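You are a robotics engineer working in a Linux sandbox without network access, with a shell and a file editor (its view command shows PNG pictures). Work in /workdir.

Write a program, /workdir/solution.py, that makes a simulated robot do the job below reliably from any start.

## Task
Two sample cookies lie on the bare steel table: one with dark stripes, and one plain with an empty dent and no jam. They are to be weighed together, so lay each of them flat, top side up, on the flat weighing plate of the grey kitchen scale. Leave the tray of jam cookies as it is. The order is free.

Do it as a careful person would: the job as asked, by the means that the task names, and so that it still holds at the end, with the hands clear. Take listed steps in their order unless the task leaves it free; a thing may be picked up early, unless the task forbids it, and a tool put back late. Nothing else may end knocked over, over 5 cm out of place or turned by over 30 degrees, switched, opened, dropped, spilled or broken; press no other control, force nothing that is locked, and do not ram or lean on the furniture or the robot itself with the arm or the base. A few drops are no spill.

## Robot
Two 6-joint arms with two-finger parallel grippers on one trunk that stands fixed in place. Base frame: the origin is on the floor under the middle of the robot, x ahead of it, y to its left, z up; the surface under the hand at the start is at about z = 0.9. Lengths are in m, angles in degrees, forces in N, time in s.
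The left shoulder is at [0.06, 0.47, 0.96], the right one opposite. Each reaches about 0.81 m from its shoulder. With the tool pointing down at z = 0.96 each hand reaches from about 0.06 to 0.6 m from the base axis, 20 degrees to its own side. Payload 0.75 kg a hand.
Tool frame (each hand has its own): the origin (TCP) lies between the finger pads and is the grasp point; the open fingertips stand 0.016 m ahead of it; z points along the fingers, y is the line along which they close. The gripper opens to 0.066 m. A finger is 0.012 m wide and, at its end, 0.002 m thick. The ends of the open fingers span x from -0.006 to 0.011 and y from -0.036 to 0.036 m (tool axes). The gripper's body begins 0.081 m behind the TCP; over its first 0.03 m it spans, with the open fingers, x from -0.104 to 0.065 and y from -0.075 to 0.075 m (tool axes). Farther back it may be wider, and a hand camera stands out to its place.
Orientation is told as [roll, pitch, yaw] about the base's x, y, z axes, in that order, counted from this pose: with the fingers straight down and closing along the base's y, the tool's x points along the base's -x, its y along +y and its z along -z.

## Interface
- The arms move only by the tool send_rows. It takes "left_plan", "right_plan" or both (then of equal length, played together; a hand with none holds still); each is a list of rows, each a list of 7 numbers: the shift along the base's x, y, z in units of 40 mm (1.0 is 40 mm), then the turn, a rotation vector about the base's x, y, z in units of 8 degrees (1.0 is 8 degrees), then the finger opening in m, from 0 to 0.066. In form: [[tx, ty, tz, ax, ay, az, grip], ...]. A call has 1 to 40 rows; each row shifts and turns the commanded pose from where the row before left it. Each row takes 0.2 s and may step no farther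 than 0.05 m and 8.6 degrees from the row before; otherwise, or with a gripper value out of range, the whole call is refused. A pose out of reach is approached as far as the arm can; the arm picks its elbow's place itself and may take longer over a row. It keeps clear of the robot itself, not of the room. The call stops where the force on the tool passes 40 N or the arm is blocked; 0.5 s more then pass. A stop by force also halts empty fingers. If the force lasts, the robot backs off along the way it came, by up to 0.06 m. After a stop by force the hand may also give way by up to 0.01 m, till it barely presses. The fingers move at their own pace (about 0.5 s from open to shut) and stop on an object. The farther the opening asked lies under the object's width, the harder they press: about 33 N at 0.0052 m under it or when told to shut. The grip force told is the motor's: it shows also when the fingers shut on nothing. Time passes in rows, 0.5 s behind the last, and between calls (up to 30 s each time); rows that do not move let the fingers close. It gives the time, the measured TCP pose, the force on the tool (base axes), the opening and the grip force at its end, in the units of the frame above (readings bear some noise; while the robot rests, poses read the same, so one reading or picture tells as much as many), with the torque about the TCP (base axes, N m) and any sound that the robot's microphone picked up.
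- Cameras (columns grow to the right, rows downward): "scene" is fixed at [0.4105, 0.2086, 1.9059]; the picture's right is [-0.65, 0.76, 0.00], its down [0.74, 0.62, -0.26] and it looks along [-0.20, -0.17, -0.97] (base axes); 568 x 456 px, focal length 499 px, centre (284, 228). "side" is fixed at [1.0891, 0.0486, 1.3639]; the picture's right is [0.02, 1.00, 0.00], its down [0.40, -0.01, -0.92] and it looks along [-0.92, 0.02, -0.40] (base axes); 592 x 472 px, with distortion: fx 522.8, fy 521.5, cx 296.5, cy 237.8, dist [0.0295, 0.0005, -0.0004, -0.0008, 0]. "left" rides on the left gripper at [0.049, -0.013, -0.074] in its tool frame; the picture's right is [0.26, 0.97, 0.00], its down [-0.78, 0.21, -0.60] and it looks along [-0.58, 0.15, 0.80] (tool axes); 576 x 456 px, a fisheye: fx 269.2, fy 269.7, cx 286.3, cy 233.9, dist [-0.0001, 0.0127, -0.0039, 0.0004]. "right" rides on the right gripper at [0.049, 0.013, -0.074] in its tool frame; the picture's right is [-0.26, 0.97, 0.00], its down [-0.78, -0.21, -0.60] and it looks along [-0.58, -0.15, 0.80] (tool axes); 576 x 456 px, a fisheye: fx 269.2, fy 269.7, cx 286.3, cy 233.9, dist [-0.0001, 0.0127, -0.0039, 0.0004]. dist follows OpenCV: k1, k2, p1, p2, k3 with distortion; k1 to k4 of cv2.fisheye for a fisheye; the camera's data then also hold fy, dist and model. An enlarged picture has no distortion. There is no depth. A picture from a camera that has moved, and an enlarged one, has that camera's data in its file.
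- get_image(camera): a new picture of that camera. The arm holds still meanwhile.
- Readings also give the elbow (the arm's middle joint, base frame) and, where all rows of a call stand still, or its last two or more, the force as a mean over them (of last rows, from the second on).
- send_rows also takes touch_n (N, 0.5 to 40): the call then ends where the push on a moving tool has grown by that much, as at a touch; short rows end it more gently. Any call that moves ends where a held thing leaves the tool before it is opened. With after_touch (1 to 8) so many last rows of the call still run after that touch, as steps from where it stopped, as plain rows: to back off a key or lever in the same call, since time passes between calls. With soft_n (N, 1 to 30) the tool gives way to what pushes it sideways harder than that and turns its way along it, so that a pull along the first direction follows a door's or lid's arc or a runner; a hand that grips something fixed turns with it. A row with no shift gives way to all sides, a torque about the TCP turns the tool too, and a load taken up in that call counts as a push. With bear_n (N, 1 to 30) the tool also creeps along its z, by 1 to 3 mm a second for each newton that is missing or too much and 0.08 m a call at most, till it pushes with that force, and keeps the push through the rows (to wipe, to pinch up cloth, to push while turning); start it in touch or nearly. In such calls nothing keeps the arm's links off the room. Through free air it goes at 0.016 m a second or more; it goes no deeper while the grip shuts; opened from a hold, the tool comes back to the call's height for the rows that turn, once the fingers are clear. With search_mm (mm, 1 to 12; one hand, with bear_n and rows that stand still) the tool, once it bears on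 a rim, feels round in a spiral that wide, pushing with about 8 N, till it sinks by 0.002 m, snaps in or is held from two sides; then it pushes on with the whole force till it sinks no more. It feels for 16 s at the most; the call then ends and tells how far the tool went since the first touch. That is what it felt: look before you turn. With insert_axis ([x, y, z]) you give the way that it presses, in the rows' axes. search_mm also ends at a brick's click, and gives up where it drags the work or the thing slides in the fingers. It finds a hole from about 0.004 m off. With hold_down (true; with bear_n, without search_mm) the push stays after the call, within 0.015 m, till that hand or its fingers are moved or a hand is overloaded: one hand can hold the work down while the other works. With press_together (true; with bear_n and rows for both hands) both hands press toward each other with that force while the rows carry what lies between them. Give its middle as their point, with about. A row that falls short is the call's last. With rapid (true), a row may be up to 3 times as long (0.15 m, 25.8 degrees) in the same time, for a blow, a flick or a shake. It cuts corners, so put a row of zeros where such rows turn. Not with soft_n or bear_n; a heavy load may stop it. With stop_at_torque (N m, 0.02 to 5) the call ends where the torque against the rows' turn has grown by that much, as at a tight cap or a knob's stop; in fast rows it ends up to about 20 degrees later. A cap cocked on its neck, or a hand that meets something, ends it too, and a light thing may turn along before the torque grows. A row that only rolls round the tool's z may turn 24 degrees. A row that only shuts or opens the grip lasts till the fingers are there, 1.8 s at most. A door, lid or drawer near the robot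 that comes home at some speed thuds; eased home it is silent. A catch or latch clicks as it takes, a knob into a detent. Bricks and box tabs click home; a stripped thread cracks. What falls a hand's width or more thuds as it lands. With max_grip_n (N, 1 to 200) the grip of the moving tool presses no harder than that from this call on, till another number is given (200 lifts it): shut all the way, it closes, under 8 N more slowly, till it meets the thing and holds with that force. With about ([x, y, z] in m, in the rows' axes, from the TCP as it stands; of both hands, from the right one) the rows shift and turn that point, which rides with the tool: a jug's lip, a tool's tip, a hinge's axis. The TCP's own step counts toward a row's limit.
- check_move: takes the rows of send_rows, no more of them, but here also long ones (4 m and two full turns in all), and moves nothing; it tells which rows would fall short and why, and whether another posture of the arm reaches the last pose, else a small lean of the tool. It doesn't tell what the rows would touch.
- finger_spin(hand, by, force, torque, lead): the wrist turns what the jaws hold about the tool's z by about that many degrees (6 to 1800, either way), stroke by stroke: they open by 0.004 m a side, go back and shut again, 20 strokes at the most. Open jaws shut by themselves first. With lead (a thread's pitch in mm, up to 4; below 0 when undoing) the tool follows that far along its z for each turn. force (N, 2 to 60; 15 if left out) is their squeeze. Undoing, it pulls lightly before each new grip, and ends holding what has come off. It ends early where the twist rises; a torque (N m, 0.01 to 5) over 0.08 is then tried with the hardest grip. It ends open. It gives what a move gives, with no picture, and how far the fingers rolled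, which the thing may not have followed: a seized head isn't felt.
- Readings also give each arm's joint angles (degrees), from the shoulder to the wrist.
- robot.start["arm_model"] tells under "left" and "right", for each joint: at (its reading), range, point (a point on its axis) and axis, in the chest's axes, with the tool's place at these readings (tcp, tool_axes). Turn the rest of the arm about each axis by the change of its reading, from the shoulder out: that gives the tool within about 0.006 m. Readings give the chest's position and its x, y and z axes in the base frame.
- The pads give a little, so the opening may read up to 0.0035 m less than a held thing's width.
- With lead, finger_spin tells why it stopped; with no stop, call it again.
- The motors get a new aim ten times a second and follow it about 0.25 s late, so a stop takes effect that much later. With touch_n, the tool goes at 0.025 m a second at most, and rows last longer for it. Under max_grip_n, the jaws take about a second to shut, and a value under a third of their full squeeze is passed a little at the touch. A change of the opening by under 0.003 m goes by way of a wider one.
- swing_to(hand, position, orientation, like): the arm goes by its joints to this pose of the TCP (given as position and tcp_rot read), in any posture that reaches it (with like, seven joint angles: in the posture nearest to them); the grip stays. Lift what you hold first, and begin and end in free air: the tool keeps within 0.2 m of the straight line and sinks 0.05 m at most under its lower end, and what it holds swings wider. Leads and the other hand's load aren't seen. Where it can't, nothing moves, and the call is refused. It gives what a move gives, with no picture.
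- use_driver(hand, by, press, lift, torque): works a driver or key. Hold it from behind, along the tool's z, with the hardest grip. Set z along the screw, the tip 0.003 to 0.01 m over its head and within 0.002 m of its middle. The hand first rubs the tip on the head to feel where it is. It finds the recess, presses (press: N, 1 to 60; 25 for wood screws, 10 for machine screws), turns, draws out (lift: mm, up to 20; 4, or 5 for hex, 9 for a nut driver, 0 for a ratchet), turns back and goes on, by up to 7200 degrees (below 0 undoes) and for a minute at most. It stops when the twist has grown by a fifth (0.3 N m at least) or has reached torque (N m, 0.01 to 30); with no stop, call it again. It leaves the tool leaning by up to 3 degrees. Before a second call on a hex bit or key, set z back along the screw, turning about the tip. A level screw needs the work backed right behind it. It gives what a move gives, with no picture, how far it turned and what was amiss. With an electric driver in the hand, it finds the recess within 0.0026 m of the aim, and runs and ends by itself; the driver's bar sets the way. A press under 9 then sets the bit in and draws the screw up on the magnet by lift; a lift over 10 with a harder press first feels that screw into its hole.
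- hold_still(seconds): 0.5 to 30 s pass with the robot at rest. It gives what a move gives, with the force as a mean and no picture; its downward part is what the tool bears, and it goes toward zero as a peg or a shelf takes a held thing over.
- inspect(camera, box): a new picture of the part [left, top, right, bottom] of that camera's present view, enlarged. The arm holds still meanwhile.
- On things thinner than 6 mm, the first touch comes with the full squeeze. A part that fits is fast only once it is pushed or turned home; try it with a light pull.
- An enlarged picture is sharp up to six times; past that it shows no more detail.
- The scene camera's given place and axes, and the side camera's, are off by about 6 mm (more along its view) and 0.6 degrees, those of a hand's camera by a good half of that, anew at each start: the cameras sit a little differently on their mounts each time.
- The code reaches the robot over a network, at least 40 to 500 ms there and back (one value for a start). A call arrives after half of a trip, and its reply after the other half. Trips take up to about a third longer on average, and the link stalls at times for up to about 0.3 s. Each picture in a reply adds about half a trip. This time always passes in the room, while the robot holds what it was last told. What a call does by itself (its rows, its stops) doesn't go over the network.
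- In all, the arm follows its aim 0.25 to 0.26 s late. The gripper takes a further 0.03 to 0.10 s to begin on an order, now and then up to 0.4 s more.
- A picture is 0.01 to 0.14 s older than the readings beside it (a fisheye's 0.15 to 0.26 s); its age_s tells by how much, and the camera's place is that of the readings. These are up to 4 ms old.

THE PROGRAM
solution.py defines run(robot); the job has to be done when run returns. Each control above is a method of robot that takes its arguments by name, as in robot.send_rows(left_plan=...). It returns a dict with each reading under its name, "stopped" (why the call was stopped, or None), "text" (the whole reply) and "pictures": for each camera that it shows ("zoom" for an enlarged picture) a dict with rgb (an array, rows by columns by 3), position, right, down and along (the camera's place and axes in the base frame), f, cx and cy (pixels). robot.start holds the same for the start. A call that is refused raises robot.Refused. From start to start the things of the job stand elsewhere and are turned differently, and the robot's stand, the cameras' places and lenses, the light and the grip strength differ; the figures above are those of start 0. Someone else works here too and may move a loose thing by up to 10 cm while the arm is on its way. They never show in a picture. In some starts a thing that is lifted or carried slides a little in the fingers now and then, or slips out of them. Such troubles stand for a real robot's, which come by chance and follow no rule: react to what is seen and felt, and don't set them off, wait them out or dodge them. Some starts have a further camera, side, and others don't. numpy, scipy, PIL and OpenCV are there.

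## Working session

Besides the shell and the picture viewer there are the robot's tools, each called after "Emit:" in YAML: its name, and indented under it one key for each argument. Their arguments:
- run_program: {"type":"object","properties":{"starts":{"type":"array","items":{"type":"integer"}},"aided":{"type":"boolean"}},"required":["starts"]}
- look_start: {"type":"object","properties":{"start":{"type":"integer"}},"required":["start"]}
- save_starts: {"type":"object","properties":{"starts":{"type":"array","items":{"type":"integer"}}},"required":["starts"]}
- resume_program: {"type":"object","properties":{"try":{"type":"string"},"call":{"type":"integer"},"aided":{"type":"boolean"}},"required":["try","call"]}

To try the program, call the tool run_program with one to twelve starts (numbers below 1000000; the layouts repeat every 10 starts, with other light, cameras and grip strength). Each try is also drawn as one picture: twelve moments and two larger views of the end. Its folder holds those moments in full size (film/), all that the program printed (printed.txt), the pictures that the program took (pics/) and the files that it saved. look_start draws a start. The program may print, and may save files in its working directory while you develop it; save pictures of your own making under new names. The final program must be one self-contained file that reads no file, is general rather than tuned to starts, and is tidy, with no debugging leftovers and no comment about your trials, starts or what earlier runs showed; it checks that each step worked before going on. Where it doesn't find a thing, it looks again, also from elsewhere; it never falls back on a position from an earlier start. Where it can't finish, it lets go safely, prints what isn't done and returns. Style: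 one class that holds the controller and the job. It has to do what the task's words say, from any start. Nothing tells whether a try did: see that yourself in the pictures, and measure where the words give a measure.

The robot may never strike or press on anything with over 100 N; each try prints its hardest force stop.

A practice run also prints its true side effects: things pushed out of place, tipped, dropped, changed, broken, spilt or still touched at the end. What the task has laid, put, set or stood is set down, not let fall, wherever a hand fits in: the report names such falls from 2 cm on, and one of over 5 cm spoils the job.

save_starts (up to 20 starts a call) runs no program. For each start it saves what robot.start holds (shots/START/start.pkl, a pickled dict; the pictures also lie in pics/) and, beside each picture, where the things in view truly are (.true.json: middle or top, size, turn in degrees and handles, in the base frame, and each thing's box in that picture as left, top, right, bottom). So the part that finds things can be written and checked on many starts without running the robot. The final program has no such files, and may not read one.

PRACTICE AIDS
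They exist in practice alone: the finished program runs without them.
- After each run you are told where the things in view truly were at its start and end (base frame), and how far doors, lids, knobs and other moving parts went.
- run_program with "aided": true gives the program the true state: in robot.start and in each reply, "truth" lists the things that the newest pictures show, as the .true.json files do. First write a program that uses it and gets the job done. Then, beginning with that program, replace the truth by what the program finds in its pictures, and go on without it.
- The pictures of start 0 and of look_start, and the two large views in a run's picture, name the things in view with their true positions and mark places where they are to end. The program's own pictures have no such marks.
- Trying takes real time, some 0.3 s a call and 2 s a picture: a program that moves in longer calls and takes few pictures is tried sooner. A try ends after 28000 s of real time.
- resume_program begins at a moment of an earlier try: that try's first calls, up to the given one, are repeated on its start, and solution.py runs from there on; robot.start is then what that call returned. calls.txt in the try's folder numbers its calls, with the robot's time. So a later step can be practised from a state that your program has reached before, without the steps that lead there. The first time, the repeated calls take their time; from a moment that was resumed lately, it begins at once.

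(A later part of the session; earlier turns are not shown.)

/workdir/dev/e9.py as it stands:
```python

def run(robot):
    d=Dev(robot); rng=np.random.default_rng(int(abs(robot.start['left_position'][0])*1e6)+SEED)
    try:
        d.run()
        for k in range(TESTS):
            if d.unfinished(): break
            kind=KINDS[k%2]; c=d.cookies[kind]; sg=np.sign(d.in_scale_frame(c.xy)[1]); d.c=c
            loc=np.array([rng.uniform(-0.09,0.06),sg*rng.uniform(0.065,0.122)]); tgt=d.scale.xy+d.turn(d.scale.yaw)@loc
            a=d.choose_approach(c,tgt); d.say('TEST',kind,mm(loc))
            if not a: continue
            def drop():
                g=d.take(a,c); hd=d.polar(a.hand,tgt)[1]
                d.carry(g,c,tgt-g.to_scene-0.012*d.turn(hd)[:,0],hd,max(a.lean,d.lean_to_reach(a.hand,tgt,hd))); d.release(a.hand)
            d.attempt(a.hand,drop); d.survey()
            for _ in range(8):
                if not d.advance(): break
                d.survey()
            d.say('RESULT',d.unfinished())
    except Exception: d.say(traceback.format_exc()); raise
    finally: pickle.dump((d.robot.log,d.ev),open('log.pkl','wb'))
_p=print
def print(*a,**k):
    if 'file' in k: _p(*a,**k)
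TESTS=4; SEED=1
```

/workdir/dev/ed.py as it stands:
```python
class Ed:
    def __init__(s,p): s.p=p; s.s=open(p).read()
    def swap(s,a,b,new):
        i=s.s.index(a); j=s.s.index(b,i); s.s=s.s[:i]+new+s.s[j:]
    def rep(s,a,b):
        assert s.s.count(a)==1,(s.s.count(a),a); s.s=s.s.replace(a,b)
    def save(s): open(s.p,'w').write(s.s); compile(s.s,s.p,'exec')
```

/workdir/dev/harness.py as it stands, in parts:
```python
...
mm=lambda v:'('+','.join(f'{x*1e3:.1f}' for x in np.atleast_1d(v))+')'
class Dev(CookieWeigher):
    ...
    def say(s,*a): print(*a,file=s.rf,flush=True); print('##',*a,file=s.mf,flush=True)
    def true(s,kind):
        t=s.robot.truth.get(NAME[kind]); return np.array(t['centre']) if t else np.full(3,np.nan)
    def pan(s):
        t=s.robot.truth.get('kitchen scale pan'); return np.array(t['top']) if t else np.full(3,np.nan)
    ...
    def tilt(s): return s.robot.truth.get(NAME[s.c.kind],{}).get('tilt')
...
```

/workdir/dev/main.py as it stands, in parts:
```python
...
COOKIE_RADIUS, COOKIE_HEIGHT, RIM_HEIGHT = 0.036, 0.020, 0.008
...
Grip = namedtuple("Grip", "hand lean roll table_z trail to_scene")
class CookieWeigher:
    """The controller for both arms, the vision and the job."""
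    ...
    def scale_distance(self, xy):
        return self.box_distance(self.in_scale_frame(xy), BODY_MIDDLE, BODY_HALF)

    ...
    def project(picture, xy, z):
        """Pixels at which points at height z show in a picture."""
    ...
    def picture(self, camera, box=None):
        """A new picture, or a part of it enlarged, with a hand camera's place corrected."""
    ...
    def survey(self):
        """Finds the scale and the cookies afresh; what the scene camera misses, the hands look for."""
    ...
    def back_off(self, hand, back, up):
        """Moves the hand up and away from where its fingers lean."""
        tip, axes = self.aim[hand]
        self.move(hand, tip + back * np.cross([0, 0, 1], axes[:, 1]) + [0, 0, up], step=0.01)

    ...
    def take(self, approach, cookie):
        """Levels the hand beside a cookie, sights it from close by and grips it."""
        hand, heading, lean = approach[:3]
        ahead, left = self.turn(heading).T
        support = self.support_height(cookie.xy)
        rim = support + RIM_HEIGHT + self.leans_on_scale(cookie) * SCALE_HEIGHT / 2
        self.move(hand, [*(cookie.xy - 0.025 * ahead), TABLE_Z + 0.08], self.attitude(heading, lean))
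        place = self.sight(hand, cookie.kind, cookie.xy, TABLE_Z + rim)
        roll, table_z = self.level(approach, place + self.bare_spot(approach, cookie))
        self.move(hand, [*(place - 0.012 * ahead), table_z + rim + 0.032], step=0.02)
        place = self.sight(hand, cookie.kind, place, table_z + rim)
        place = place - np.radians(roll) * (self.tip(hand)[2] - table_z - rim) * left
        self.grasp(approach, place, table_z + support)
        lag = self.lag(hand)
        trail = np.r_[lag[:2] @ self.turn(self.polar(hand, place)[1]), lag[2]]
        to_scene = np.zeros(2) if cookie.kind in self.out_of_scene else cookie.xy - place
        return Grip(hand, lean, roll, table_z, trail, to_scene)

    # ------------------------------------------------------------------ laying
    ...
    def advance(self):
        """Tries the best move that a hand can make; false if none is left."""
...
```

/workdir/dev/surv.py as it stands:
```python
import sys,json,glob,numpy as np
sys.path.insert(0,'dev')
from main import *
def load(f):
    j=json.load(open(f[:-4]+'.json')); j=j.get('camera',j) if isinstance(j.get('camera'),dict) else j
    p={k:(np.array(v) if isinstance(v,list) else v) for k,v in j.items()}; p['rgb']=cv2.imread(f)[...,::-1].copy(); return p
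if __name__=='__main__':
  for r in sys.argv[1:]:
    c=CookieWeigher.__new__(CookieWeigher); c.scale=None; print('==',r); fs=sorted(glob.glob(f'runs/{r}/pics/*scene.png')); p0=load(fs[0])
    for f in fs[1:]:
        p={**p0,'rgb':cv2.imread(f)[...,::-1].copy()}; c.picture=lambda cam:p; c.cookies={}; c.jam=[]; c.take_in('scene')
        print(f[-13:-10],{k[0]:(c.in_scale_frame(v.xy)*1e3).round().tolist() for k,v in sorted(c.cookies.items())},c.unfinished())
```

Emit:
run_program:
  starts: [2110,3521,4732,5843,6954,7165,8276,9387,10498,11509]

```text
start 2110: the program ran to its end; ended at 127 s after 97 calls; force stops 0; side effects: none; picture: runs/031_start2110/film.png
truly, at the start (base frame, m): striped cookie middle [0.332, 0.397, 0.91], turned -45.0 degrees; kitchen scale pan top [0.408, 0.05, 0.918], turned -90.0 degrees; plain test cookie middle [0.379, -0.228, 0.91], turned 142.0 degrees; kitchen scale tare button middle [0.304, -0.005, 0.919], slid to -0.0 (shut 0.0, open 0.002); kitchen scale middle [0.39, 0.05, 0.909], turned -90.0 degrees; jam cookie middle [0.608, 0.209, 0.913], turned 128.0 degrees; jam cookie middle [0.604, 0.098, 0.913], turned -115.0 degrees; jam cookie middle [0.598, -0.109, 0.913], turned -45.0 degrees; jam cookie middle [0.61, 0.295, 0.912], turned 18.0 degrees; jam cookie middle [0.608, -0.009, 0.913], turned -63.0 degrees; jam cookie middle [0.61, -0.217, 0.913], turned 56.0 degrees; jam cookie middle [0.706, 0.203, 0.913], turned 180.0 degrees; jam cookie middle [0.71, 0.094, 0.913], turned -5.0 degrees; jam cookie middle [0.706, -0.09, 0.913], turned 58.0 degrees
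truly, at the end (base frame, m): striped cookie middle [0.436, 0.072, 0.928], turned -86.0 degrees; kitchen scale pan top [0.408, 0.05, 0.918], turned -90.0 degrees; plain test cookie middle [0.382, 0.014, 0.928], turned 150.0 degrees; kitchen scale tare button middle [0.304, -0.005, 0.919], slid to -0.0 (shut 0.0, open 0.002); kitchen scale middle [0.39, 0.05, 0.909], turned -90.0 degrees
truly, parts that move: kitchen scale tare button slides from 0 (shut) to 2 (open) mm: -0 at the start, -0 to -0 on the way, -0 at the end
Both sample cookies lie on the weighing plate.

start 3521: the program ran to its end; ended at 180 s after 121 calls; force stops 0; side effects: none; picture: runs/031_start3521/film.png
truly, at the start (base frame, m): striped cookie middle [0.424, 0.185, 0.91], turned 165.0 degrees; kitchen scale pan top [0.408, 0.0, 0.918], turned -90.0 degrees; plain test cookie middle [0.384, -0.227, 0.91], turned -58.0 degrees; kitchen scale tare button middle [0.304, -0.055, 0.919], slid to -0.0 (shut 0.0, open 0.002); kitchen scale middle [0.39, 0.0, 0.909], turned -90.0 degrees; jam cookie middle [0.598, -0.159, 0.913], turned -45.0 degrees; jam cookie middle [0.608, -0.059, 0.913], turned -63.0 degrees; jam cookie middle [0.604, 0.048, 0.913], turned -115.0 degrees; jam cookie middle [0.61, -0.267, 0.913], turned 56.0 degrees; jam cookie middle [0.603, 1.026, 0.97], turned 133.0 degrees; jam cookie middle [0.718, 0.943, 1.045], turned 97.0 degrees
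truly, at the end (base frame, m): striped cookie middle [0.391, 0.024, 0.928], turned 169.0 degrees; kitchen scale pan top [0.408, 0.0, 0.918], turned -90.0 degrees; plain test cookie middle [0.434, -0.032, 0.928], turned -43.0 degrees; kitchen scale tare button middle [0.304, -0.055, 0.919], slid to -0.0 (shut 0.0, open 0.002); kitchen scale middle [0.39, 0.0, 0.909], turned -90.0 degrees
truly, parts that move: kitchen scale tare button slides from 0 (shut) to 2 (open) mm: -0 at the start, -0 to -0 on the way, -0 at the end
The right hand starts over: stopped in row 3 (right hand): the held thing left the tool; the commanded pose is now the measured one
The left hand starts over: stopped in row 1 (left hand): the held thing left the tool; the commanded pose is now the measured one
Both sample cookies lie on the weighing plate.

start 4732: the program ran to its end; ended at 139 s after 104 calls; force stops 0; side effects: none; picture: runs/031_start4732/film.png
truly, at the start (base frame, m): striped cookie middle [0.395, 0.268, 0.91], turned 98.0 degrees; kitchen scale pan top [0.458, 0.05, 0.918], turned -90.0 degrees; plain test cookie middle [0.437, -0.243, 0.91], turned 120.0 degrees; kitchen scale tare button middle [0.354, -0.005, 0.919], slid to -0.0 (shut 0.0, open 0.002); kitchen scale middle [0.44, 0.05, 0.909], turned -90.0 degrees; jam cookie middle [0.648, -0.109, 0.913], turned -45.0 degrees; jam cookie middle [0.654, 0.098, 0.913], turned -115.0 degrees; jam cookie middle [0.658, 0.209, 0.913], turned 128.0 degrees; jam cookie middle [0.658, -0.009, 0.913], turned -63.0 degrees; jam cookie middle [0.66, -0.217, 0.913], turned 56.0 degrees
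truly, at the end (base frame, m): striped cookie middle [0.486, 0.077, 0.928], turned 86.0 degrees; kitchen scale pan top [0.457, 0.05, 0.918], turned -90.0 degrees; plain test cookie middle [0.427, 0.016, 0.928], turned 142.0 degrees; kitchen scale tare button middle [0.354, -0.005, 0.919], slid to -0.0 (shut 0.0, open 0.002); kitchen scale middle [0.439, 0.05, 0.909], turned -90.0 degrees
truly, parts that move: kitchen scale tare button slides from 0 (shut) to 2 (open) mm: -0 at the start, -0 to -0 on the way, -0 at the end
Both sample cookies lie on the weighing plate.

start 5843: the program ran to its end; ended at 215 s after 157 calls; force stops 0; side effects: none; picture: runs/031_start5843/film.png
truly, at the start (base frame, m): striped cookie middle [0.366, 0.32, 0.91], turned 134.0 degrees; kitchen scale pan top [0.458, 0.0, 0.918], turned -90.0 degrees; plain test cookie middle [0.405, -0.325, 0.91], turned 167.0 degrees; kitchen scale tare button middle [0.354, -0.055, 0.919], slid to -0.0 (shut 0.0, open 0.002); kitchen scale middle [0.44, 0.0, 0.909], turned -90.0 degrees; jam cookie middle [0.654, 0.048, 0.913], turned -115.0 degrees; jam cookie middle [0.658, 0.159, 0.913], turned 128.0 degrees; jam cookie middle [0.66, 0.245, 0.912], turned 18.0 degrees; jam cookie middle [0.658, -0.059, 0.913], turned -63.0 degrees; jam cookie middle [0.648, -0.159, 0.913], turned -45.0 degrees
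truly, at the end (base frame, m): striped cookie middle [0.436, 0.026, 0.928], turned 121.0 degrees; kitchen scale pan top [0.458, 0.0, 0.918], turned -90.0 degrees; plain test cookie middle [0.48, -0.038, 0.928], turned -177.0 degrees; kitchen scale tare button middle [0.353, -0.055, 0.919], slid to -0.0 (shut 0.0, open 0.002); kitchen scale middle [0.44, 0.0, 0.909], turned -90.0 degrees
truly, parts that move: kitchen scale tare button slides from 0 (shut) to 2 (open) mm: -0 at the start, -0 to -0 on the way, -0 at the end
The left hand starts over: stopped in row 4 (left hand): the held thing left the tool; the commanded pose is now the measured one
The left hand starts over: the cookie slipped out of the fingers
Both sample cookies lie on the weighing plate.

start 6954: the program ran to its end; ended at 142 s after 90 calls; force stops 0; side effects: none; picture: runs/031_start6954/film.png
truly, at the start (base frame, m): striped cookie middle [0.377, 0.222, 0.91], turned 29.0 degrees; kitchen scale pan top [0.408, 0.0, 0.918], turned -90.0 degrees; plain test cookie middle [0.361, -0.162, 0.91], turned -149.0 degrees; kitchen scale tare button middle [0.304, -0.055, 0.919], slid to -0.0 (shut 0.0, open 0.002); kitchen scale middle [0.39, 0.0, 0.909], turned -90.0 degrees; jam cookie middle [0.598, -0.159, 0.913], turned -45.0 degrees; jam cookie middle [0.608, -0.059, 0.913], turned -63.0 degrees; jam cookie middle [0.604, 0.048, 0.913], turned -115.0 degrees; jam cookie middle [0.608, 0.159, 0.913], turned 128.0 degrees; jam cookie middle [0.61, -0.267, 0.913], turned 56.0 degrees; jam cookie middle [0.61, 0.245, 0.912], turned 18.0 degrees
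truly, at the end (base frame, m): striped cookie middle [0.437, 0.028, 0.928], turned 10.0 degrees; kitchen scale pan top [0.408, 0.0, 0.918], turned -90.0 degrees; plain test cookie middle [0.373, -0.029, 0.928], turned -132.0 degrees; kitchen scale tare button middle [0.304, -0.055, 0.919], slid to -0.0 (shut 0.0, open 0.002); kitchen scale middle [0.39, 0.0, 0.909], turned -90.0 degrees
truly, parts that move: kitchen scale tare button slides from 0 (shut) to 2 (open) mm: -0 at the start, -0 to -0 on the way, -0 at the end
Both sample cookies lie on the weighing plate.

start 7165: the program ran to its end; ended at 149 s after 94 calls; force stops 0; side effects: none; picture: runs/031_start7165/film.png
truly, at the start (base frame, m): striped cookie middle [0.454, 0.326, 0.91], turned 10.0 degrees; kitchen scale pan top [0.458, 0.05, 0.918], turned -90.0 degrees; plain test cookie middle [0.526, -0.129, 0.91], turned 114.0 degrees; kitchen scale tare button middle [0.354, -0.005, 0.919], slid to -0.0 (shut 0.0, open 0.002); kitchen scale middle [0.44, 0.05, 0.909], turned -90.0 degrees; jam cookie middle [0.648, -0.109, 0.913], turned -45.0 degrees; jam cookie middle [0.658, -0.009, 0.913], turned -63.0 degrees; jam cookie middle [0.66, -0.217, 0.913], turned 56.0 degrees; jam cookie middle [0.658, 0.209, 0.913], turned 128.0 degrees; jam cookie middle [0.654, 0.098, 0.913], turned -115.0 degrees; jam cookie middle [0.66, 0.295, 0.912], turned 18.0 degrees
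truly, at the end (base frame, m): striped cookie middle [0.492, 0.083, 0.928], turned -8.0 degrees; kitchen scale pan top [0.458, 0.05, 0.918], turned -90.0 degrees; plain test cookie middle [0.44, 0.02, 0.928], turned 135.0 degrees; kitchen scale tare button middle [0.353, -0.005, 0.919], slid to -0.0 (shut 0.0, open 0.002); kitchen scale middle [0.44, 0.05, 0.909], turned -90.0 degrees
truly, parts that move: kitchen scale tare button slides from 0 (shut) to 2 (open) mm: -0 at the start, -0 to -0 on the way, -0 at the end
Both sample cookies lie on the weighing plate.

start 8276: the program ran to its end; ended at 208 s after 143 calls; force stops 0; side effects: none; picture: runs/031_start8276/film.png
truly, at the start (base frame, m): striped cookie middle [0.298, 0.286, 0.91], turned -135.0 degrees; kitchen scale pan top [0.408, 0.0, 0.918], turned -90.0 degrees; plain test cookie middle [0.347, -0.165, 0.91], turned 141.0 degrees; kitchen scale tare button middle [0.304, -0.055, 0.919], slid to -0.0 (shut 0.0, open 0.002); kitchen scale middle [0.39, 0.0, 0.909], turned -90.0 degrees; jam cookie middle [0.608, 0.159, 0.913], turned 128.0 degrees; jam cookie middle [0.61, 0.245, 0.912], turned 18.0 degrees; jam cookie middle [0.598, -0.159, 0.913], turned -45.0 degrees; jam cookie middle [0.608, -0.059, 0.913], turned -63.0 degrees; jam cookie middle [0.604, 0.048, 0.913], turned -115.0 degrees; jam cookie middle [0.61, -0.267, 0.913], turned 56.0 degrees; jam cookie middle [0.706, 0.153, 0.913], turned 180.0 degrees
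truly, at the end (base frame, m): striped cookie middle [0.436, 0.03, 0.928], turned -142.0 degrees; kitchen scale pan top [0.408, 0.0, 0.918], turned -90.0 degrees; plain test cookie middle [0.38, -0.029, 0.928], turned 149.0 degrees; kitchen scale tare button middle [0.304, -0.055, 0.919], slid to -0.0 (shut 0.0, open 0.002); kitchen scale middle [0.39, 0.0, 0.909], turned -90.0 degrees
truly, parts that move: kitchen scale tare button slides from 0 (shut) to 2 (open) mm: -0 at the start, -0 to -0 on the way, -0 at the end
The left hand starts over: the striped cookie is not under the hand
The left hand starts over: stopped in row 4 (left hand): the held thing left the tool; the commanded pose is now the measured one
Both sample cookies lie on the weighing plate.

start 9387: the program ran to its end; ended at 340 s after 198 calls; force stops 0; side effects: none; picture: runs/031_start9387/film.png
truly, at the start (base frame, m): striped cookie middle [0.353, 0.165, 0.91], turned 80.0 degrees; kitchen scale pan top [0.408, 0.0, 0.918], turned -90.0 degrees; plain test cookie middle [0.317, -0.309, 0.91], turned -13.0 degrees; kitchen scale tare button middle [0.304, -0.055, 0.919], slid to -0.0 (shut 0.0, open 0.002); kitchen scale middle [0.39, 0.0, 0.909], turned -90.0 degrees; jam cookie middle [0.604, 0.048, 0.913], turned -115.0 degrees; jam cookie middle [0.608, 0.159, 0.913], turned 128.0 degrees; jam cookie middle [0.608, -0.059, 0.913], turned -63.0 degrees; jam cookie middle [0.598, -0.159, 0.913], turned -45.0 degrees; jam cookie middle [0.61, 0.245, 0.912], turned 18.0 degrees; jam cookie middle [0.61, -0.267, 0.913], turned 56.0 degrees
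truly, at the end (base frame, m): striped cookie middle [0.43, 0.019, 0.928], turned 81.0 degrees; kitchen scale pan top [0.408, -0.012, 0.918], turned -83.0 degrees; plain test cookie middle [0.382, -0.043, 0.928], turned 7.0 degrees; kitchen scale tare button middle [0.311, -0.079, 0.919], slid to -0.0 (shut 0.0, open 0.002); kitchen scale middle [0.39, -0.015, 0.909], turned -83.0 degrees
truly, parts that move: kitchen scale tare button slides from 0 (shut) to 2 (open) mm: -0 at the start, -0 to -0 on the way, -0 at the end
The left hand starts over: the striped cookie is not under the hand
The left hand starts over: stopped in row 2 (left hand): the held thing left the tool; the commanded pose is now the measured one
The right hand starts over: the cookie slipped out of the fingers
The right hand starts over: stopped in row 4 (right hand): the held thing left the tool; the commanded pose is now the measured one
Both sample cookies lie on the weighing plate.

start 10498: the program ran to its end; ended at 154 s after 98 calls; force stops 0; side effects: none; picture: runs/031_start10498/film.png
truly, at the start (base frame, m): striped cookie middle [0.332, 0.22, 0.91], turned -111.0 degrees; kitchen scale pan top [0.408, 0.0, 0.918], turned -90.0 degrees; plain test cookie middle [0.329, -0.181, 0.91], turned 115.0 degrees; kitchen scale tare button middle [0.304, -0.055, 0.919], slid to -0.0 (shut 0.0, open 0.002); kitchen scale middle [0.39, 0.0, 0.909], turned -90.0 degrees; jam cookie middle [0.608, 0.159, 0.913], turned 128.0 degrees; jam cookie middle [0.61, 0.245, 0.912], turned 18.0 degrees; jam cookie middle [0.598, -0.159, 0.913], turned -45.0 degrees; jam cookie middle [0.604, 0.048, 0.913], turned -115.0 degrees; jam cookie middle [0.608, -0.059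, 0.913], turned -63.0 degrees; jam cookie middle [0.61, -0.267, 0.913], turned 56.0 degrees; jam cookie middle [0.706, 0.153, 0.913], turned 180.0 degrees
truly, at the end (base frame, m): striped cookie middle [0.43, 0.032, 0.928], turned -126.0 degrees; kitchen scale pan top [0.408, 0.0, 0.918], turned -90.0 degrees; plain test cookie middle [0.385, -0.026, 0.928], turned 106.0 degrees; kitchen scale tare button middle [0.304, -0.055, 0.919], slid to -0.0 (shut 0.0, open 0.002); kitchen scale middle [0.39, 0.0, 0.909], turned -90.0 degrees
truly, parts that move: kitchen scale tare button slides from 0 (shut) to 2 (open) mm: -0 at the start, -0 to -0 on the way, -0 at the end
Both sample cookies lie on the weighing plate.

start 11509: the program ran to its end; ended at 160 s after 109 calls; force stops 0; side effects: none; picture: runs/031_start11509/film.png
truly, at the start (base frame, m): striped cookie middle [0.476, 0.165, 0.91], turned 153.0 degrees; kitchen scale pan top [0.458, 0.0, 0.918], turned -90.0 degrees; plain test cookie middle [0.447, -0.308, 0.91], turned 93.0 degrees; kitchen scale tare button middle [0.354, -0.055, 0.919], slid to -0.0 (shut 0.0, open 0.002); kitchen scale middle [0.44, 0.0, 0.909], turned -90.0 degrees; jam cookie middle [0.648, -0.159, 0.913], turned -45.0 degrees; jam cookie middle [0.65, 0.934, 1.045], turned 99.0 degrees; jam cookie middle [0.651, 0.924, 0.969], turned -65.0 degrees; jam cookie middle [0.658, -0.059, 0.913], turned -63.0 degrees; jam cookie middle [0.66, -0.267, 0.913], turned 56.0 degrees; jam cookie middle [0.657, 0.918, 0.893], turned -126.0 degrees; jam cookie middle [0.654, 0.048, 0.913], turned -115.0 degrees
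truly, at the end (base frame, m): striped cookie middle [0.435, 0.029, 0.928], turned 136.0 degrees; kitchen scale pan top [0.458, 0.0, 0.918], turned -90.0 degrees; plain test cookie middle [0.487, -0.035, 0.928], turned 125.0 degrees; kitchen scale tare button middle [0.354, -0.055, 0.919], slid to -0.0 (shut 0.0, open 0.002); kitchen scale middle [0.44, 0.0, 0.909], turned -90.0 degrees
truly, parts that move: kitchen scale tare button slides from 0 (shut) to 2 (open) mm: -0 at the start, -0 to -0 on the way, -0 at the end
The left hand starts over: the table under the fingers is not bare
Both sample cookies lie on the weighing plate.
```

```bash
cd /workdir && sed -i "s/c.cookies={}; c.jam=\[\]; c.take_in('scene')/c.cookies={}; c.jam=[]; k=c.find_scale(p,range(-20,21,4)); c.scale=k or c.scale; c.take_in('scene')/; s/,c.unfinished())/,k and ((k.xy*1e3).round().tolist(),k.yaw))/" dev/surv.py && python3 dev/surv.py 031_start9387; ls runs/031_start9387/pics | grep png | tr '\n' ' '; ls runs/031_start9387/film | tr '\n' ' '
```

```text
== 031_start9387
004 {'p': [-89.0, -310.0], 's': [-56.0, 169.0]} ([401.0, 20.0], 0.75)
027 {'p': [-90.0, -310.0], 's': [-115.0, 135.0]} ([401.0, 20.0], 0.75)
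063 {'p': [-90.0, -310.0], 's': [-108.0, 121.0]} ([401.0, 20.0], 0.75)
101 {'p': [-122.0, -285.0]} ([401.0, 7.0], 7.25)
105 {'p': [-122.0, -285.0]} ([401.0, 7.0], 7.25)
119 {'p': [-125.0, -284.0], 's': [28.0, 28.0]} ([400.0, 8.0], 8.0)
153 {'p': [-89.0, -214.0], 's': [28.0, 28.0]} ([400.0, 8.0], 8.0)
187 {'p': [-58.0, -139.0], 's': [27.0, 28.0]} ([401.0, 8.0], 8.0)
219 {} None
233 {'p': [-28.0, -28.0], 's': [28.0, 28.0]} ([400.0, 8.0], 8.0)
000_left.png 000_right.png 000_scene.png 000_side.png 004_scene.png 007_left.png 009_left.png 021_left.png 022_zoom.png 027_scene.png 029_left.png 032_left.png 044_left.png 063_scene.png 065_left.png 068_left.png 080_left.png 101_scene.png 105_scene.png 119_scene.png 121_right.png 123_right.png 134_right.png 153_scene.png 155_right.png 157_right.png 167_right.png 187_scene.png 189_right.png 191_right.png 201_right.png 219_scene.png 233_scene.png 00_0s.png 01_19s.png 02_38s.png 03_68s.png 04_87s.png 05_111s.png 06_139s.png 07_164s.png 08_206s.png 09_270s.png 10_316s.png 11_340s.png 
```

```bash
cd /workdir && python3 - <<'E'
import cv2,numpy as np,sys
sys.path.insert(0,'dev')
from surv import *
r='runs/031_start9387/'; p=load(r+'pics/000_scene.png'); u,v=CookieWeigher.project(p,np.array([0.35,0.08]),0.91).astype(int)
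def crop(f):
    im=cv2.imread(r+f); im=cv2.copyMakeBorder(im,200,200,200,200,0); return cv2.resize(im[v+100:v+300,u+90:u+310],(396,360),interpolation=cv2.INTER_CUBIC)
cv2.imwrite('/tmp/a.png',np.hstack([crop('pics/063_scene.png'),cv2.resize(cv2.imread(r+'pics/080_left.png'),(455,360)),crop('film/06_139s.png'),crop('pics/101_scene.png')]))
E
sed -n '64,90p' runs/031_start9387/calls.txt | tr '\n' ';'
```

```text
64 115.3 s send_rows;65 116.8 s send_rows;66 118.1 s send_rows;67 119.6 s send_rows;68 121.1 s send_rows;69 123.8 s send_rows;70 125.6 s send_rows;71 127.3 s send_rows;72 129.0 s send_rows;73 130.3 s send_rows;74 131.6 s send_rows;75 133.3 s send_rows;76 134.4 s send_rows;77 136.2 s send_rows;78 137.3 s send_rows;79 139.1 s send_rows;80 139.5 s get_image;81 141.9 s send_rows;82 143.0 s send_rows;83 144.1 s send_rows;84 144.5 s get_image;85 147.5 s send_rows;86 148.6 s send_rows;87 149.7 s send_rows;88 151.4 s send_rows;89 152.5 s send_rows;90 153.6 s send_rows;
```

View /tmp/a.png

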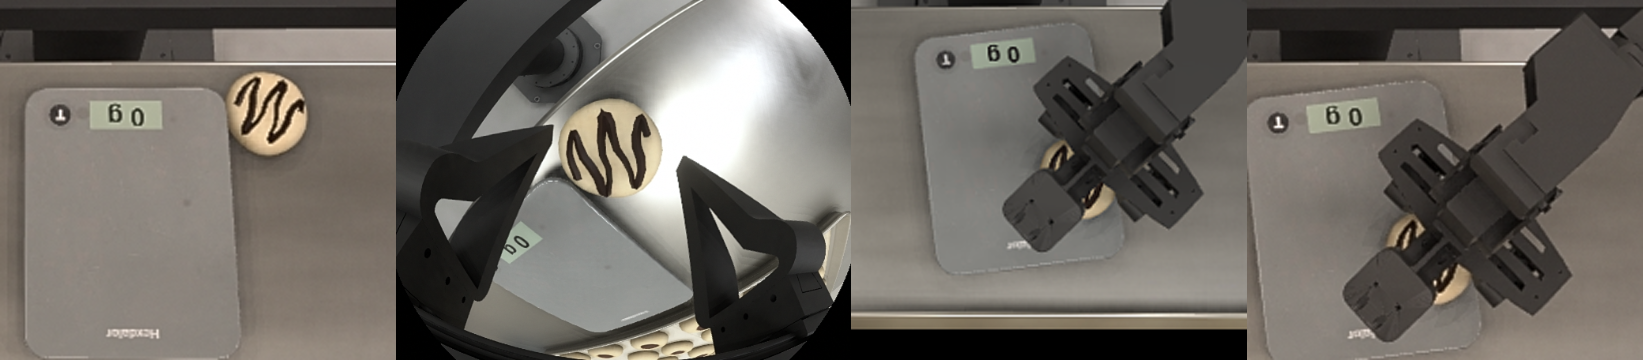

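```bash
cd /workdir && grep get_image runs/031_start9387/calls.txt | sed -n 8,11p | tr '\n' ';'; cat > dev/e12.py <<'E'

class Watch(Dev):
    on=False
    def grasp(s,*a): s.on=True; return super().grasp(*a)
    def lower(s,*a): s.on=False; return super().lower(*a)
    def line(s,h,tag):
        super().line(h,tag)
        if s.on:
            s.picture(h); print('     pan',mm(s.pan()[:2]),'cookie',mm(s.true(s.c.kind)-[0,0,.91]),'tilt',s.tilt(),file=s.mf,flush=True)
def run(robot):
    robot.start.setdefault('arm_model',{'left':{'point':[SH[0]]},'right':{'point':[SH[1]]}})
    d=Watch(robot)
    try: d.survey(); d.advance(); d.on=False; d.survey()
    except Exception: d.say(traceback.format_exc()); raise
    finally: pickle.dump((d.robot.log,d.ev),open('log.pkl','wb'))
E
python3 - <<'E' >> dev/e12.py
import pickle
m=pickle.load(open('/workdir/shots/7/start.pkl','rb'))['arm_model']; print('SH=',[[float(v) for v in m[h]['point'][0]] for h in('left','right')])
E
cat dev/main.py dev/harness.py dev/e12.py > solution.py; sed -n '46,53p' runs/031_start9387/calls.txt | tr '\n' ';'
```

```text
34 62.5 s get_image;49 86.9 s get_image;51 92.1 s get_image;53 94.5 s get_image;46 83.0 s send_rows;47 84.5 s send_rows;48 86.5 s send_rows;49 86.9 s get_image;50 91.7 s send_rows;51 92.1 s get_image;52 94.1 s send_rows;53 94.5 s get_image;
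```

Emit:
resume_program:
  try: "031_start9387"
  call: 48
  aided: true

```text
start 9387: the program ran to its end; ended at 169 s after 61 calls; force stops 0; side effects: none; picture: runs/032_start9387/film.png
truly, at the start (base frame, m): striped cookie middle [0.353, 0.165, 0.91], turned 80.0 degrees; kitchen scale pan top [0.408, 0.0, 0.918], turned -90.0 degrees; plain test cookie middle [0.317, -0.309, 0.91], turned -13.0 degrees; kitchen scale tare button middle [0.304, -0.055, 0.919], slid to -0.0 (shut 0.0, open 0.002); kitchen scale middle [0.39, 0.0, 0.909], turned -90.0 degrees; jam cookie middle [0.604, 0.048, 0.913], turned -115.0 degrees; jam cookie middle [0.608, 0.159, 0.913], turned 128.0 degrees; jam cookie middle [0.608, -0.059, 0.913], turned -63.0 degrees; jam cookie middle [0.598, -0.159, 0.913], turned -45.0 degrees; jam cookie middle [0.61, 0.245, 0.912], turned 18.0 degrees; jam cookie middle [0.61, -0.267, 0.913], turned 56.0 degrees
truly, at the end (base frame, m): striped cookie middle [0.435, 0.031, 0.928], turned 75.0 degrees; kitchen scale pan top [0.406, -0.003, 0.918], turned -87.0 degrees; plain test cookie middle [0.317, -0.309, 0.91], turned -13.0 degrees; kitchen scale tare button middle [0.304, -0.062, 0.919], slid to -0.0 (shut 0.0, open 0.002); kitchen scale middle [0.388, -0.004, 0.909], turned -87.0 degrees
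truly, parts that move: kitchen scale tare button slides from 0 (shut) to 2 (open) mm: -0 at the start, -0 to -0 on the way, -0 at the end
```

```bash
cd /workdir && d=$(ls -d runs/032_* | head -1); sed -n '/## *left/,/carry dz/p' $d/moves.txt | cut -c1-125 | awk '/^     pan/{printf "%s", $0; next}{printf "\n%s", $0}' | sed 's/roll [-0-9.]* w/w/; s/     pan/ pan/'; cp dev/main.py solution.py
```

```text
##  left striped head -55 swerve 0 lean -8 travel (-6.0) roll 0.2 table (0.2) place-true (-0.2,1.3) mount (1.0,-2.6,0.0)
15 113.7 l mv tip (254.4,182.2,39.8) lag (-2.1,-1.6,-4.8) F [17. -1.  1.] w 0.0658 0.0 pan (408.0,0.0) cookie (299.0,119.0,0.0) tilt 0
17 116.0 l mv tip (256.8,179.1,14.0) lag (-3.2,-1.4,6.5) F [3. 1. 7.] w 0.0658 0.0 pan (408.0,0.0) cookie (299.0,119.0,0.0) tilt 0
19 118.2 l mv tip (264.3,167.9,6.1) lag (-7.7,-1.8,1.5) F [-15.  -0.  -3.] w 0.0658 0.2 pan (408.0,0.0) cookie (299.0,119.0,0.0) tilt 0
21 120.3 l mv tip (272.1,158.5,4.1) lag (-7.2,-2.4,1.5) F [-16.  -0.  -2.] w 0.0658 0.0 pan (408.0,0.0) cookie (299.0,119.0,0.0) tilt 0
23 122.2 l mv tip (278.2,150.9,3.4) lag (-7.0,-2.3,1.7) F [-16.  -0.  -3.] w 0.0658 0.2 pan (408.0,0.0) cookie (299.0,119.0,0.0) tilt 0
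25 124.4 l mv tip (284.7,142.1,1.4) lag (-6.9,-2.0,0.8) F [-17.  -0.  -2.] w 0.0658 0.1 pan (408.0,0.0) cookie (299.0,119.0,0.0) tilt 0
27 127.7 l mv tip (296.3,125.8,1.7) lag (-7.7,-1.7,0.4) F [-20.  -0.  -2.] w 0.066 0.6 pan (406.0,-2.0) cookie (305.0,110.0,0.0) tilt 0
29 130.0 l grip tip (296.6,125.2,1.7) lag (-7.1,-1.7,0.3) F [-16.  -1.  -0.] w 0.0656 5.0 pan (406.0,-3.0) cookie (305.0,110.0,0.0) tilt 0
31 132.2 l grip tip (296.9,125.0,1.9) lag (-6.8,-1.6,0.5) F [-10.  -1.   1.] w 0.0651 16.2 pan (406.0,-3.0) cookie (306.0,109.0,0.0) tilt 0
##   grasp@32 z(1.7) along(-5.9,0.4) w [65.6, 65.1] 16.2
33 135.0 l mv tip (296.7,126.7,19.2) lag (-8.3,-0.8,-14.7) F [ -3.   0. -10.] w 0.0643 17.0 pan (406.0,-3.0) cookie (306.0,111.0,14.0) tilt 14
35 137.0 l mv tip (297.4,125.2,34.4) lag (-6.6,-1.1,-14.9) F [ -2.  -0. -10.] w 0.0641 16.2 pan (406.0,-3.0) cookie (307.0,109.0,29.0) tilt 14
37 138.9 l mv tip (306.0,117.6,33.5) lag (-4.5,-2.5,3.5) F [ 1. -1.  4.] w 0.064 15.9 pan (406.0,-3.0) cookie (315.0,102.0,29.0) tilt 11
39 141.2 l mv tip (347.3,95.9,30.9) lag (-8.5,-2.0,-0.8) F [-19.   0.  -3.] w 0.064 15.5 pan (406.0,-3.0) cookie (357.0,81.0,28.0) tilt 7
41 143.0 l mv tip (348.4,94.4,35.7) lag (-6.5,-2.0,-3.2) F [-18.   0.  -5.] w 0.064 16.3 pan (406.0,-3.0) cookie (358.0,80.0,33.0) tilt 7
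43 145.3 l mv tip (389.5,69.8,31.8) lag (-8.4,-3.3,-1.7) F [-22.  -0.  -4.] w 0.064 15.3 pan (406.0,-3.0) cookie (400.0,55.0,30.0) tilt 3
45 147.2 l mv tip (408.1,58.9,32.4) lag (-6.3,-2.6,-1.9) F [-25.  -0.  -6.] w 0.0638 15.6 pan (406.0,-3.0) cookie (418.0,45.0,32.0) tilt 1
##   carry dz [3, -1, -2, -2]
```

```bash
cd /workdir && PYTHONPATH=dev python3 - <<'E'
from ed import Ed
e=Ed('dev/main.py')
e.rep('''        return Grip(hand, lean, roll, table_z, trail, to_scene)
''','''        if not support and self.scale_distance(cookie.xy) < COOKIE_RADIUS + 0.015:
            # Lifted while it touches the side of the scale, the cookie would tip in the fingers.
            self.back_off(hand, 0.014, 0.012)
        return Grip(hand, lean, roll, table_z, trail, to_scene)
''')
e.save()
E
cat dev/main.py dev/harness.py dev/e12.py > solution.py
```

```text
(no output)
```

Emit:
resume_program:
  try: "031_start9387"
  call: 48
  aided: true

```text
start 9387: the program ran to its end; ended at 169 s after 61 calls; force stops 0; side effects: none; picture: runs/033_start9387/film.png
truly, at the start (base frame, m): striped cookie middle [0.353, 0.165, 0.91], turned 80.0 degrees; kitchen scale pan top [0.408, 0.0, 0.918], turned -90.0 degrees; plain test cookie middle [0.317, -0.309, 0.91], turned -13.0 degrees; kitchen scale tare button middle [0.304, -0.055, 0.919], slid to -0.0 (shut 0.0, open 0.002); kitchen scale middle [0.39, 0.0, 0.909], turned -90.0 degrees; jam cookie middle [0.604, 0.048, 0.913], turned -115.0 degrees; jam cookie middle [0.608, 0.159, 0.913], turned 128.0 degrees; jam cookie middle [0.608, -0.059, 0.913], turned -63.0 degrees; jam cookie middle [0.598, -0.159, 0.913], turned -45.0 degrees; jam cookie middle [0.61, 0.245, 0.912], turned 18.0 degrees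; jam cookie middle [0.61, -0.267, 0.913], turned 56.0 degrees
truly, at the end (base frame, m): striped cookie middle [0.438, 0.024, 0.928], turned 65.0 degrees; kitchen scale pan top [0.404, -0.005, 0.918], turned -85.0 degrees; plain test cookie middle [0.317, -0.309, 0.91], turned -13.0 degrees; kitchen scale tare button middle [0.305, -0.068, 0.919], slid to -0.0 (shut 0.0, open 0.002); kitchen scale middle [0.386, -0.006, 0.909], turned -85.0 degrees
truly, parts that move: kitchen scale tare button slides from 0 (shut) to 2 (open) mm: -0 at the start, -0 to -0 on the way, -0 at the end
```

```bash
cd /workdir && d=$(ls -d runs/033_* | head -1); sed -n '/ grip /,/carry dz/p' $d/moves.txt | head -24 | cut -c1-125 | awk '/^     pan/{printf "%s", $0; next}{printf "\n%s", $0}' | sed 's/roll [-0-9.]* w/w/; s/     pan/ pan/'; cp dev/main_v6.py solution.py
```

```text
29 129.8 l grip tip (296.4,125.8,1.1) lag (-7.2,-0.8,3.0) F [-11.  -0.  -0.] w 0.0653 3.7 pan (404.0,-5.0) cookie (307.0,106.0,0.0) tilt 0
31 132.1 l grip tip (296.7,125.4,1.2) lag (-6.7,-0.8,3.1) F [-13.   0.  -0.] w 0.0651 15.7 pan (404.0,-5.0) cookie (307.0,106.0,0.0) tilt 0
##   grasp@32 z(1.3) along(-5.8,1.3) w [65.3, 65.1] 15.7
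33 134.1 l mv tip (291.0,133.6,1.8) lag (-2.6,-0.7,-8.2) F [18.  1. -2.] w 0.0651 16.4 pan (404.0,-5.0) cookie (301.0,114.0,0.0) tilt 1
35 136.4 l mv tip (288.2,136.9,31.3) lag (-6.9,-1.2,-11.1) F [-2. -0. -8.] w 0.0651 16.4 pan (404.0,-5.0) cookie (299.0,117.0,30.0) tilt 2
37 138.4 l mv tip (296.5,130.3,31.5) lag (-6.0,-2.0,4.4) F [-6. -1.  1.] w 0.0651 16.7 pan (404.0,-5.0) cookie (308.0,111.0,31.0) tilt 1
39 140.7 l mv tip (337.1,104.1,30.5) lag (-7.5,-2.7,1.8) F [-19.  -0.  -4.] w 0.0651 16.6 pan (404.0,-5.0) cookie (349.0,85.0,32.0) tilt 5
41 143.1 l mv tip (380.2,77.2,31.1) lag (-6.9,-1.8,0.8) F [-22.  -1.  -4.] w 0.0651 16.5 pan (404.0,-5.0) cookie (392.0,60.0,33.0) tilt 9
43 144.8 l mv tip (381.2,76.1,36.7) lag (-5.4,-1.8,-0.9) F [-21.   0.  -5.] w 0.0651 16.0 pan (404.0,-5.0) cookie (392.0,59.0,39.0) tilt 9
45 146.9 l mv tip (407.2,59.3,31.9) lag (-6.4,-2.3,0.5) F [-25.  -2.  -5.] w 0.0651 16.0 pan (404.0,-5.0) cookie (419.0,43.0,35.0) tilt 11
##   carry dz [1, -1, -2, -3]
56 160.2 l grip tip (427.3,40.7,19.6) lag (-2.4,-1.3,2.2) F [-3. -0. -2.] w 0.0661 0.1
57 161.7 l mv tip (421.0,48.0,19.3) lag (-3.0,-1.2,-18.1) F [30. -1.  2.] w 0.0661 0.1
58 163.6 l mv tip (416.0,53.0,61.0) lag (-4.0,-1.6,-21.4) F [-4. -0. -8.] w 0.0661 0.1
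##   laid for (27.0,30.0)
```

```bash
cd /workdir && sed -i 's/sg\*rng.uniform(0.065,0.122)/sg*rng.uniform(0.095,0.128)/; s/SEED=1/SEED=2/' dev/e9.py && cat dev/main.py dev/harness.py dev/e9.py > solution.py
```

```text
(no output)
```

Emit:
run_program:
  starts: [2,24,26]
  aided: true

```text
start 2: the program ran to its end; ended at 1055 s after 632 calls; force stops 0; side effects: none; picture: runs/034_start2/film.png
truly, at the start (base frame, m): striped cookie middle [0.395, 0.268, 0.91], turned 98.0 degrees; kitchen scale pan top [0.458, 0.05, 0.918], turned -90.0 degrees; plain test cookie middle [0.437, -0.243, 0.91], turned 120.0 degrees; kitchen scale tare button middle [0.354, -0.005, 0.919], slid to -0.0 (shut 0.0, open 0.002); kitchen scale middle [0.44, 0.05, 0.909], turned -90.0 degrees; jam cookie middle [0.658, 0.209, 0.913], turned 128.0 degrees; jam cookie middle [0.654, 0.098, 0.913], turned -115.0 degrees; jam cookie middle [0.66, 0.295, 0.912], turned 18.0 degrees; jam cookie middle [0.648, -0.109, 0.913], turned -45.0 degrees; jam cookie middle [0.658, -0.009, 0.913], turned -63.0 degrees; jam cookie middle [0.66, -0.217, 0.913], turned 56.0 degrees
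truly, at the end (base frame, m): striped cookie middle [0.499, 0.069, 0.928], turned 177.0 degrees; kitchen scale pan top [0.47, 0.041, 0.918], turned -91.0 degrees; plain test cookie middle [0.443, 0.011, 0.928], turned 4.0 degrees; kitchen scale tare button middle [0.365, -0.012, 0.919], slid to -0.0 (shut 0.0, open 0.002); kitchen scale middle [0.452, 0.041, 0.909], turned -91.0 degrees
truly, parts that move: kitchen scale tare button slides from 0 (shut) to 2 (open) mm: -0 at the start, -0 to -0 on the way, -0 at the end

start 24: the program ran to its end; ended at 525 s after 396 calls; force stops 0; side effects: none; picture: runs/034_start24/film.png
truly, at the start (base frame, m): striped cookie middle [0.377, 0.222, 0.91], turned 29.0 degrees; kitchen scale pan top [0.408, 0.0, 0.918], turned -90.0 degrees; plain test cookie middle [0.361, -0.162, 0.91], turned -149.0 degrees; kitchen scale tare button middle [0.304, -0.055, 0.919], slid to -0.0 (shut 0.0, open 0.002); kitchen scale middle [0.39, 0.0, 0.909], turned -90.0 degrees; jam cookie middle [0.608, 0.159, 0.913], turned 128.0 degrees; jam cookie middle [0.61, 0.245, 0.912], turned 18.0 degrees; jam cookie middle [0.604, 0.048, 0.913], turned -115.0 degrees; jam cookie middle [0.598, -0.159, 0.913], turned -45.0 degrees; jam cookie middle [0.608, -0.059, 0.913], turned -63.0 degrees; jam cookie middle [0.61, -0.267, 0.913], turned 56.0 degrees; jam cookie middle [0.706, 0.153, 0.913], turned 180.0 degrees
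truly, at the end (base frame, m): striped cookie middle [0.379, 0.029, 0.928], turned 82.0 degrees; kitchen scale pan top [0.407, 0.0, 0.918], turned -90.0 degrees; plain test cookie middle [0.427, -0.03, 0.928], turned -127.0 degrees; kitchen scale tare button middle [0.303, -0.055, 0.919], slid to -0.0 (shut 0.0, open 0.002); kitchen scale middle [0.389, 0.0, 0.909], turned -90.0 degrees
truly, parts that move: kitchen scale tare button slides from 0 (shut) to 2 (open) mm: -0 at the start, -0 to -0 on the way, -0 at the end

start 26: the program ran to its end; ended at 586 s after 432 calls; force stops 0; side effects: none; picture: runs/034_start26/film.png
truly, at the start (base frame, m): striped cookie middle [0.298, 0.286, 0.91], turned -135.0 degrees; kitchen scale pan top [0.408, 0.0, 0.918], turned -90.0 degrees; plain test cookie middle [0.347, -0.165, 0.91], turned 141.0 degrees; kitchen scale tare button middle [0.304, -0.055, 0.919], slid to -0.0 (shut 0.0, open 0.002); kitchen scale middle [0.39, 0.0, 0.909], turned -90.0 degrees; jam cookie middle [0.608, 0.159, 0.913], turned 128.0 degrees; jam cookie middle [0.61, 0.245, 0.912], turned 18.0 degrees; jam cookie middle [0.604, 0.048, 0.913], turned -115.0 degrees; jam cookie middle [0.598, -0.159, 0.913], turned -45.0 degrees; jam cookie middle [0.608, -0.059, 0.913], turned -63.0 degrees; jam cookie middle [0.706, 0.153, 0.913], turned 180.0 degrees; jam cookie middle [0.716, 0.251, 0.913], turned -85.0 degrees; jam cookie middle [0.61, -0.267, 0.913], turned 56.0 degrees; jam cookie middle [0.71, 0.044, 0.913], turned -5.0 degrees
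truly, at the end (base frame, m): striped cookie middle [0.437, -0.017, 0.928], turned -70.0 degrees; kitchen scale pan top [0.407, -0.001, 0.918], turned -90.0 degrees; plain test cookie middle [0.377, 0.029, 0.928], turned 26.0 degrees; kitchen scale tare button middle [0.303, -0.055, 0.919], slid to -0.0 (shut 0.0, open 0.002); kitchen scale middle [0.389, -0.001, 0.909], turned -90.0 degrees
truly, parts that move: kitchen scale tare button slides from 0 (shut) to 2 (open) mm: -0 at the start, -0 to -0 on the way, -0 at the end
```

```bash
cd /workdir && python3 dev/res.py '034_*' | sed -E 's/^(TEST . \S+).*=>/\1 =>/'; cp dev/main.py dev/main_v7.py; cp dev/main.py solution.py
```

```text
== 034_start2 => P(-21,-293) S(-63,218)
 lS sw0 L-8 tr42 @25 z1.6 [65.6,65.3] dz-5..-1 low2.6 F12 t3 w64.1 for(27,30) => P(-21,-293) S(26,29)
 rP sw0 L-4 tr42 @72 z2.2 [65.3,65.1] dz-5..-1 low-1.9 F16 t3 w62.7 for(-26,-29) => P(-29,-30) S(26,29)
TEST S (-87.1,111.6) => P(-29,-30) S(14,36)
TEST P (-43.2,-115.8) => P(-49,-115)t18 S(14,36)
 rP sw40 L-6 tr-8 @188 z2.3 [62.7,62.1] dz4..4 SLIP => P(-52,-112)t18 S(14,36)
 rP sw40 L-6 tr-8 @217 z2.6 [62.5,62.1] dz-6..1 low-2.7 F12 t28 w60.7 for(-26,-30) => P(-28,-35) S(14,36)
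TEST S (-71.9,119.8) => P(-28,-35) S(-73,120)t15
 lS sw15 L-8 tr-2 @295 z6.4 [64.7,64.4] dz-8..-7 SLIP => P(-28,-33) S(-34,112)t18 SCALE MOVED 9,-12
 lS sw-50 L-6 tr-8 @328 z3.0 [58.5,57.6] dz-10..-10 SLIP => P(-28,-33) S(-30,114)t17
 lS sw-35 L-6 tr-8 @358 z3.0 [62.0,61.1] dz-19..-19 SLIP => P(-28,-34) S(-27,112)t18
 lS sw-15 L-6 tr-6 @386 z4.2 [62.1,61.7] dz-8..-8 SLIP => P(-29,-33) S(-14,113)t18 SCALE MOVED 2,-5
 lS sw-50 L-4 tr-8 @416 z3.5 [62.1,61.0] SLIP => P(-29,-33) S(-13,112)t18
 lS sw-35 L-4 tr-8 @443 z2.8 [62.7,61.6] dz-6..0 low2.8 F14 t37 w60.4 for(24,27) => P(-29,-32) S(22,21)
TEST P (21.7,-96.1) => P(26,-100)t23 S(29,29)
 rP sw45 L16 tr-8 @519 z0.1 [60.9,60.6] dz-6..1 SLIP => P(-10,-112)t19 S(29,28)
 rP sw45 L2 tr-8 @551 z0.7 [55.7,54.6] dz-4..3 SLIP => P(-13,-83) S(29,28)
 rP sw40 L8 tr-10 @581 z0.8 [0.0,0] FAIL call 581 P the fingers closed without the cookie => P(-7,-68) S(29,28) SCALE MOVED 2,8
 rP sw0 L12 tr18 @610 z0.6 [61.1,0,65.2,64.5] dz-8..-4 low-1.4 F16 t1 w64.2 for(-26,-29) => P(-27,-30) S(29,28)
== 034_start24 => P(-47,-162) S(-31,222)
 rP sw0 L-8 tr42 @25 z2.2 [65.1,64.9] dz-3..-1 low-2.5 F14 t1 w64.0 for(27,-30) => P(22,-29) S(-31,222)
 lS sw0 L-8 tr42 @74 z2.2 [65.2,64.9] dz-3..1 low1.1 F15 t1 w63.8 for(-27,30) => P(22,-29) S(-29,27)
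TEST S (-69.4,99.3) => P(24,-30) S(-76,113)t17
 lS sw-35 L-8 tr-8 @151 z3.9 [62.8,62.6] dz-4..0 low-0.4 F16 t22 w61.6 for(-26,29) => P(24,-30) S(-29,26)
TEST P (-77.1,-127.4) => P(-19,-66) S(-29,26)
 rP sw0 L-6 tr19 @227 z1.7 [65.0,64.5] dz-2..-2 low-2.3 F14 t2 w64.2 for(26,-29) => P(23,-31) S(-28,25)
TEST S (-54.0,96.5) => P(23,-31) S(-53,75)
 lS sw0 L-8 tr32 @302 z2.0 [64.9,64.7] dz0..5 low0.3 F15 t0 w64.2 for(-27,30) => P(22,-31) S(-28,29)
TEST P (-19.5,-105.3) => P(3,-60) S(-28,30)
 rP sw0 L-2 tr16 @373 z1.7 [65.1,64.7] dz-4..-1 low-2.1 F17 t1 w64.5 for(25,-28) => P(20,-30) S(-28,29)
== 034_start26 => P(-61,-165) S(-110,286)
 FAIL call 17 S the S cookie is not under the hand => P(-61,-165) S(-57,210)
 lS sw0 L-8 tr42 @43 z1.9 [65.5,65.2] dz-5..-1 low1.8 F15 t0 w64.5 for(27,30) => P(-61,-165) S(26,26)
 rP sw0 L-8 tr42 @88 z1.7 [65.4,64.8] dz-3..0 low2.0 F17 t2 w62.4 for(-27,-30) => P(-28,-25) S(26,26)
TEST S (-20.8,105.4) => P(-29,-26) S(-19,113)t17
 lS sw-40 L-8 tr-8 @163 z3.9 [62.9,62.8] dz-7..-3 low2.2 F16 t25 w61.4 for(26,29) => P(-28,-26) S(25,24)
TEST P (-42.4,-97.7) => P(-44,-99)t23 S(28,26)
 rP sw35 L-8 tr-8 @239 z5.9 [64.0,63.3] dz-8..-6 low0.3 F11 t20 w56.2 for(-27,-30) => P(-29,-15) S(29,28)
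TEST S (-38.8,96.0) => P(-44,-25) S(36,0)
 rP sw40 L-4 tr13 @310 z1.9 [65.2,64.7] dz-3..0 low0.5 F15 t0 w64.8 for(-30,-33) => P(-31,-27) S(36,1)
TEST P (35.9,-109.0) => P(-30,-9) S(39,3)
 lS sw-60 L26 tr-2 @378 z3.9 [65.4,63.1] dz-27..-27 FAIL call 380 S the left hand fell short of its goal low32.3 F11 t2 w62.8 => P(-46,-10) S(23,-15)
 lP sw-5 L4 tr-2 @412 z1.0 [65.4,64.6] dz-3..3 low0.6 F14 t1 w61.5 for(-31,34) => P(-30,30) S(30,-16)
```

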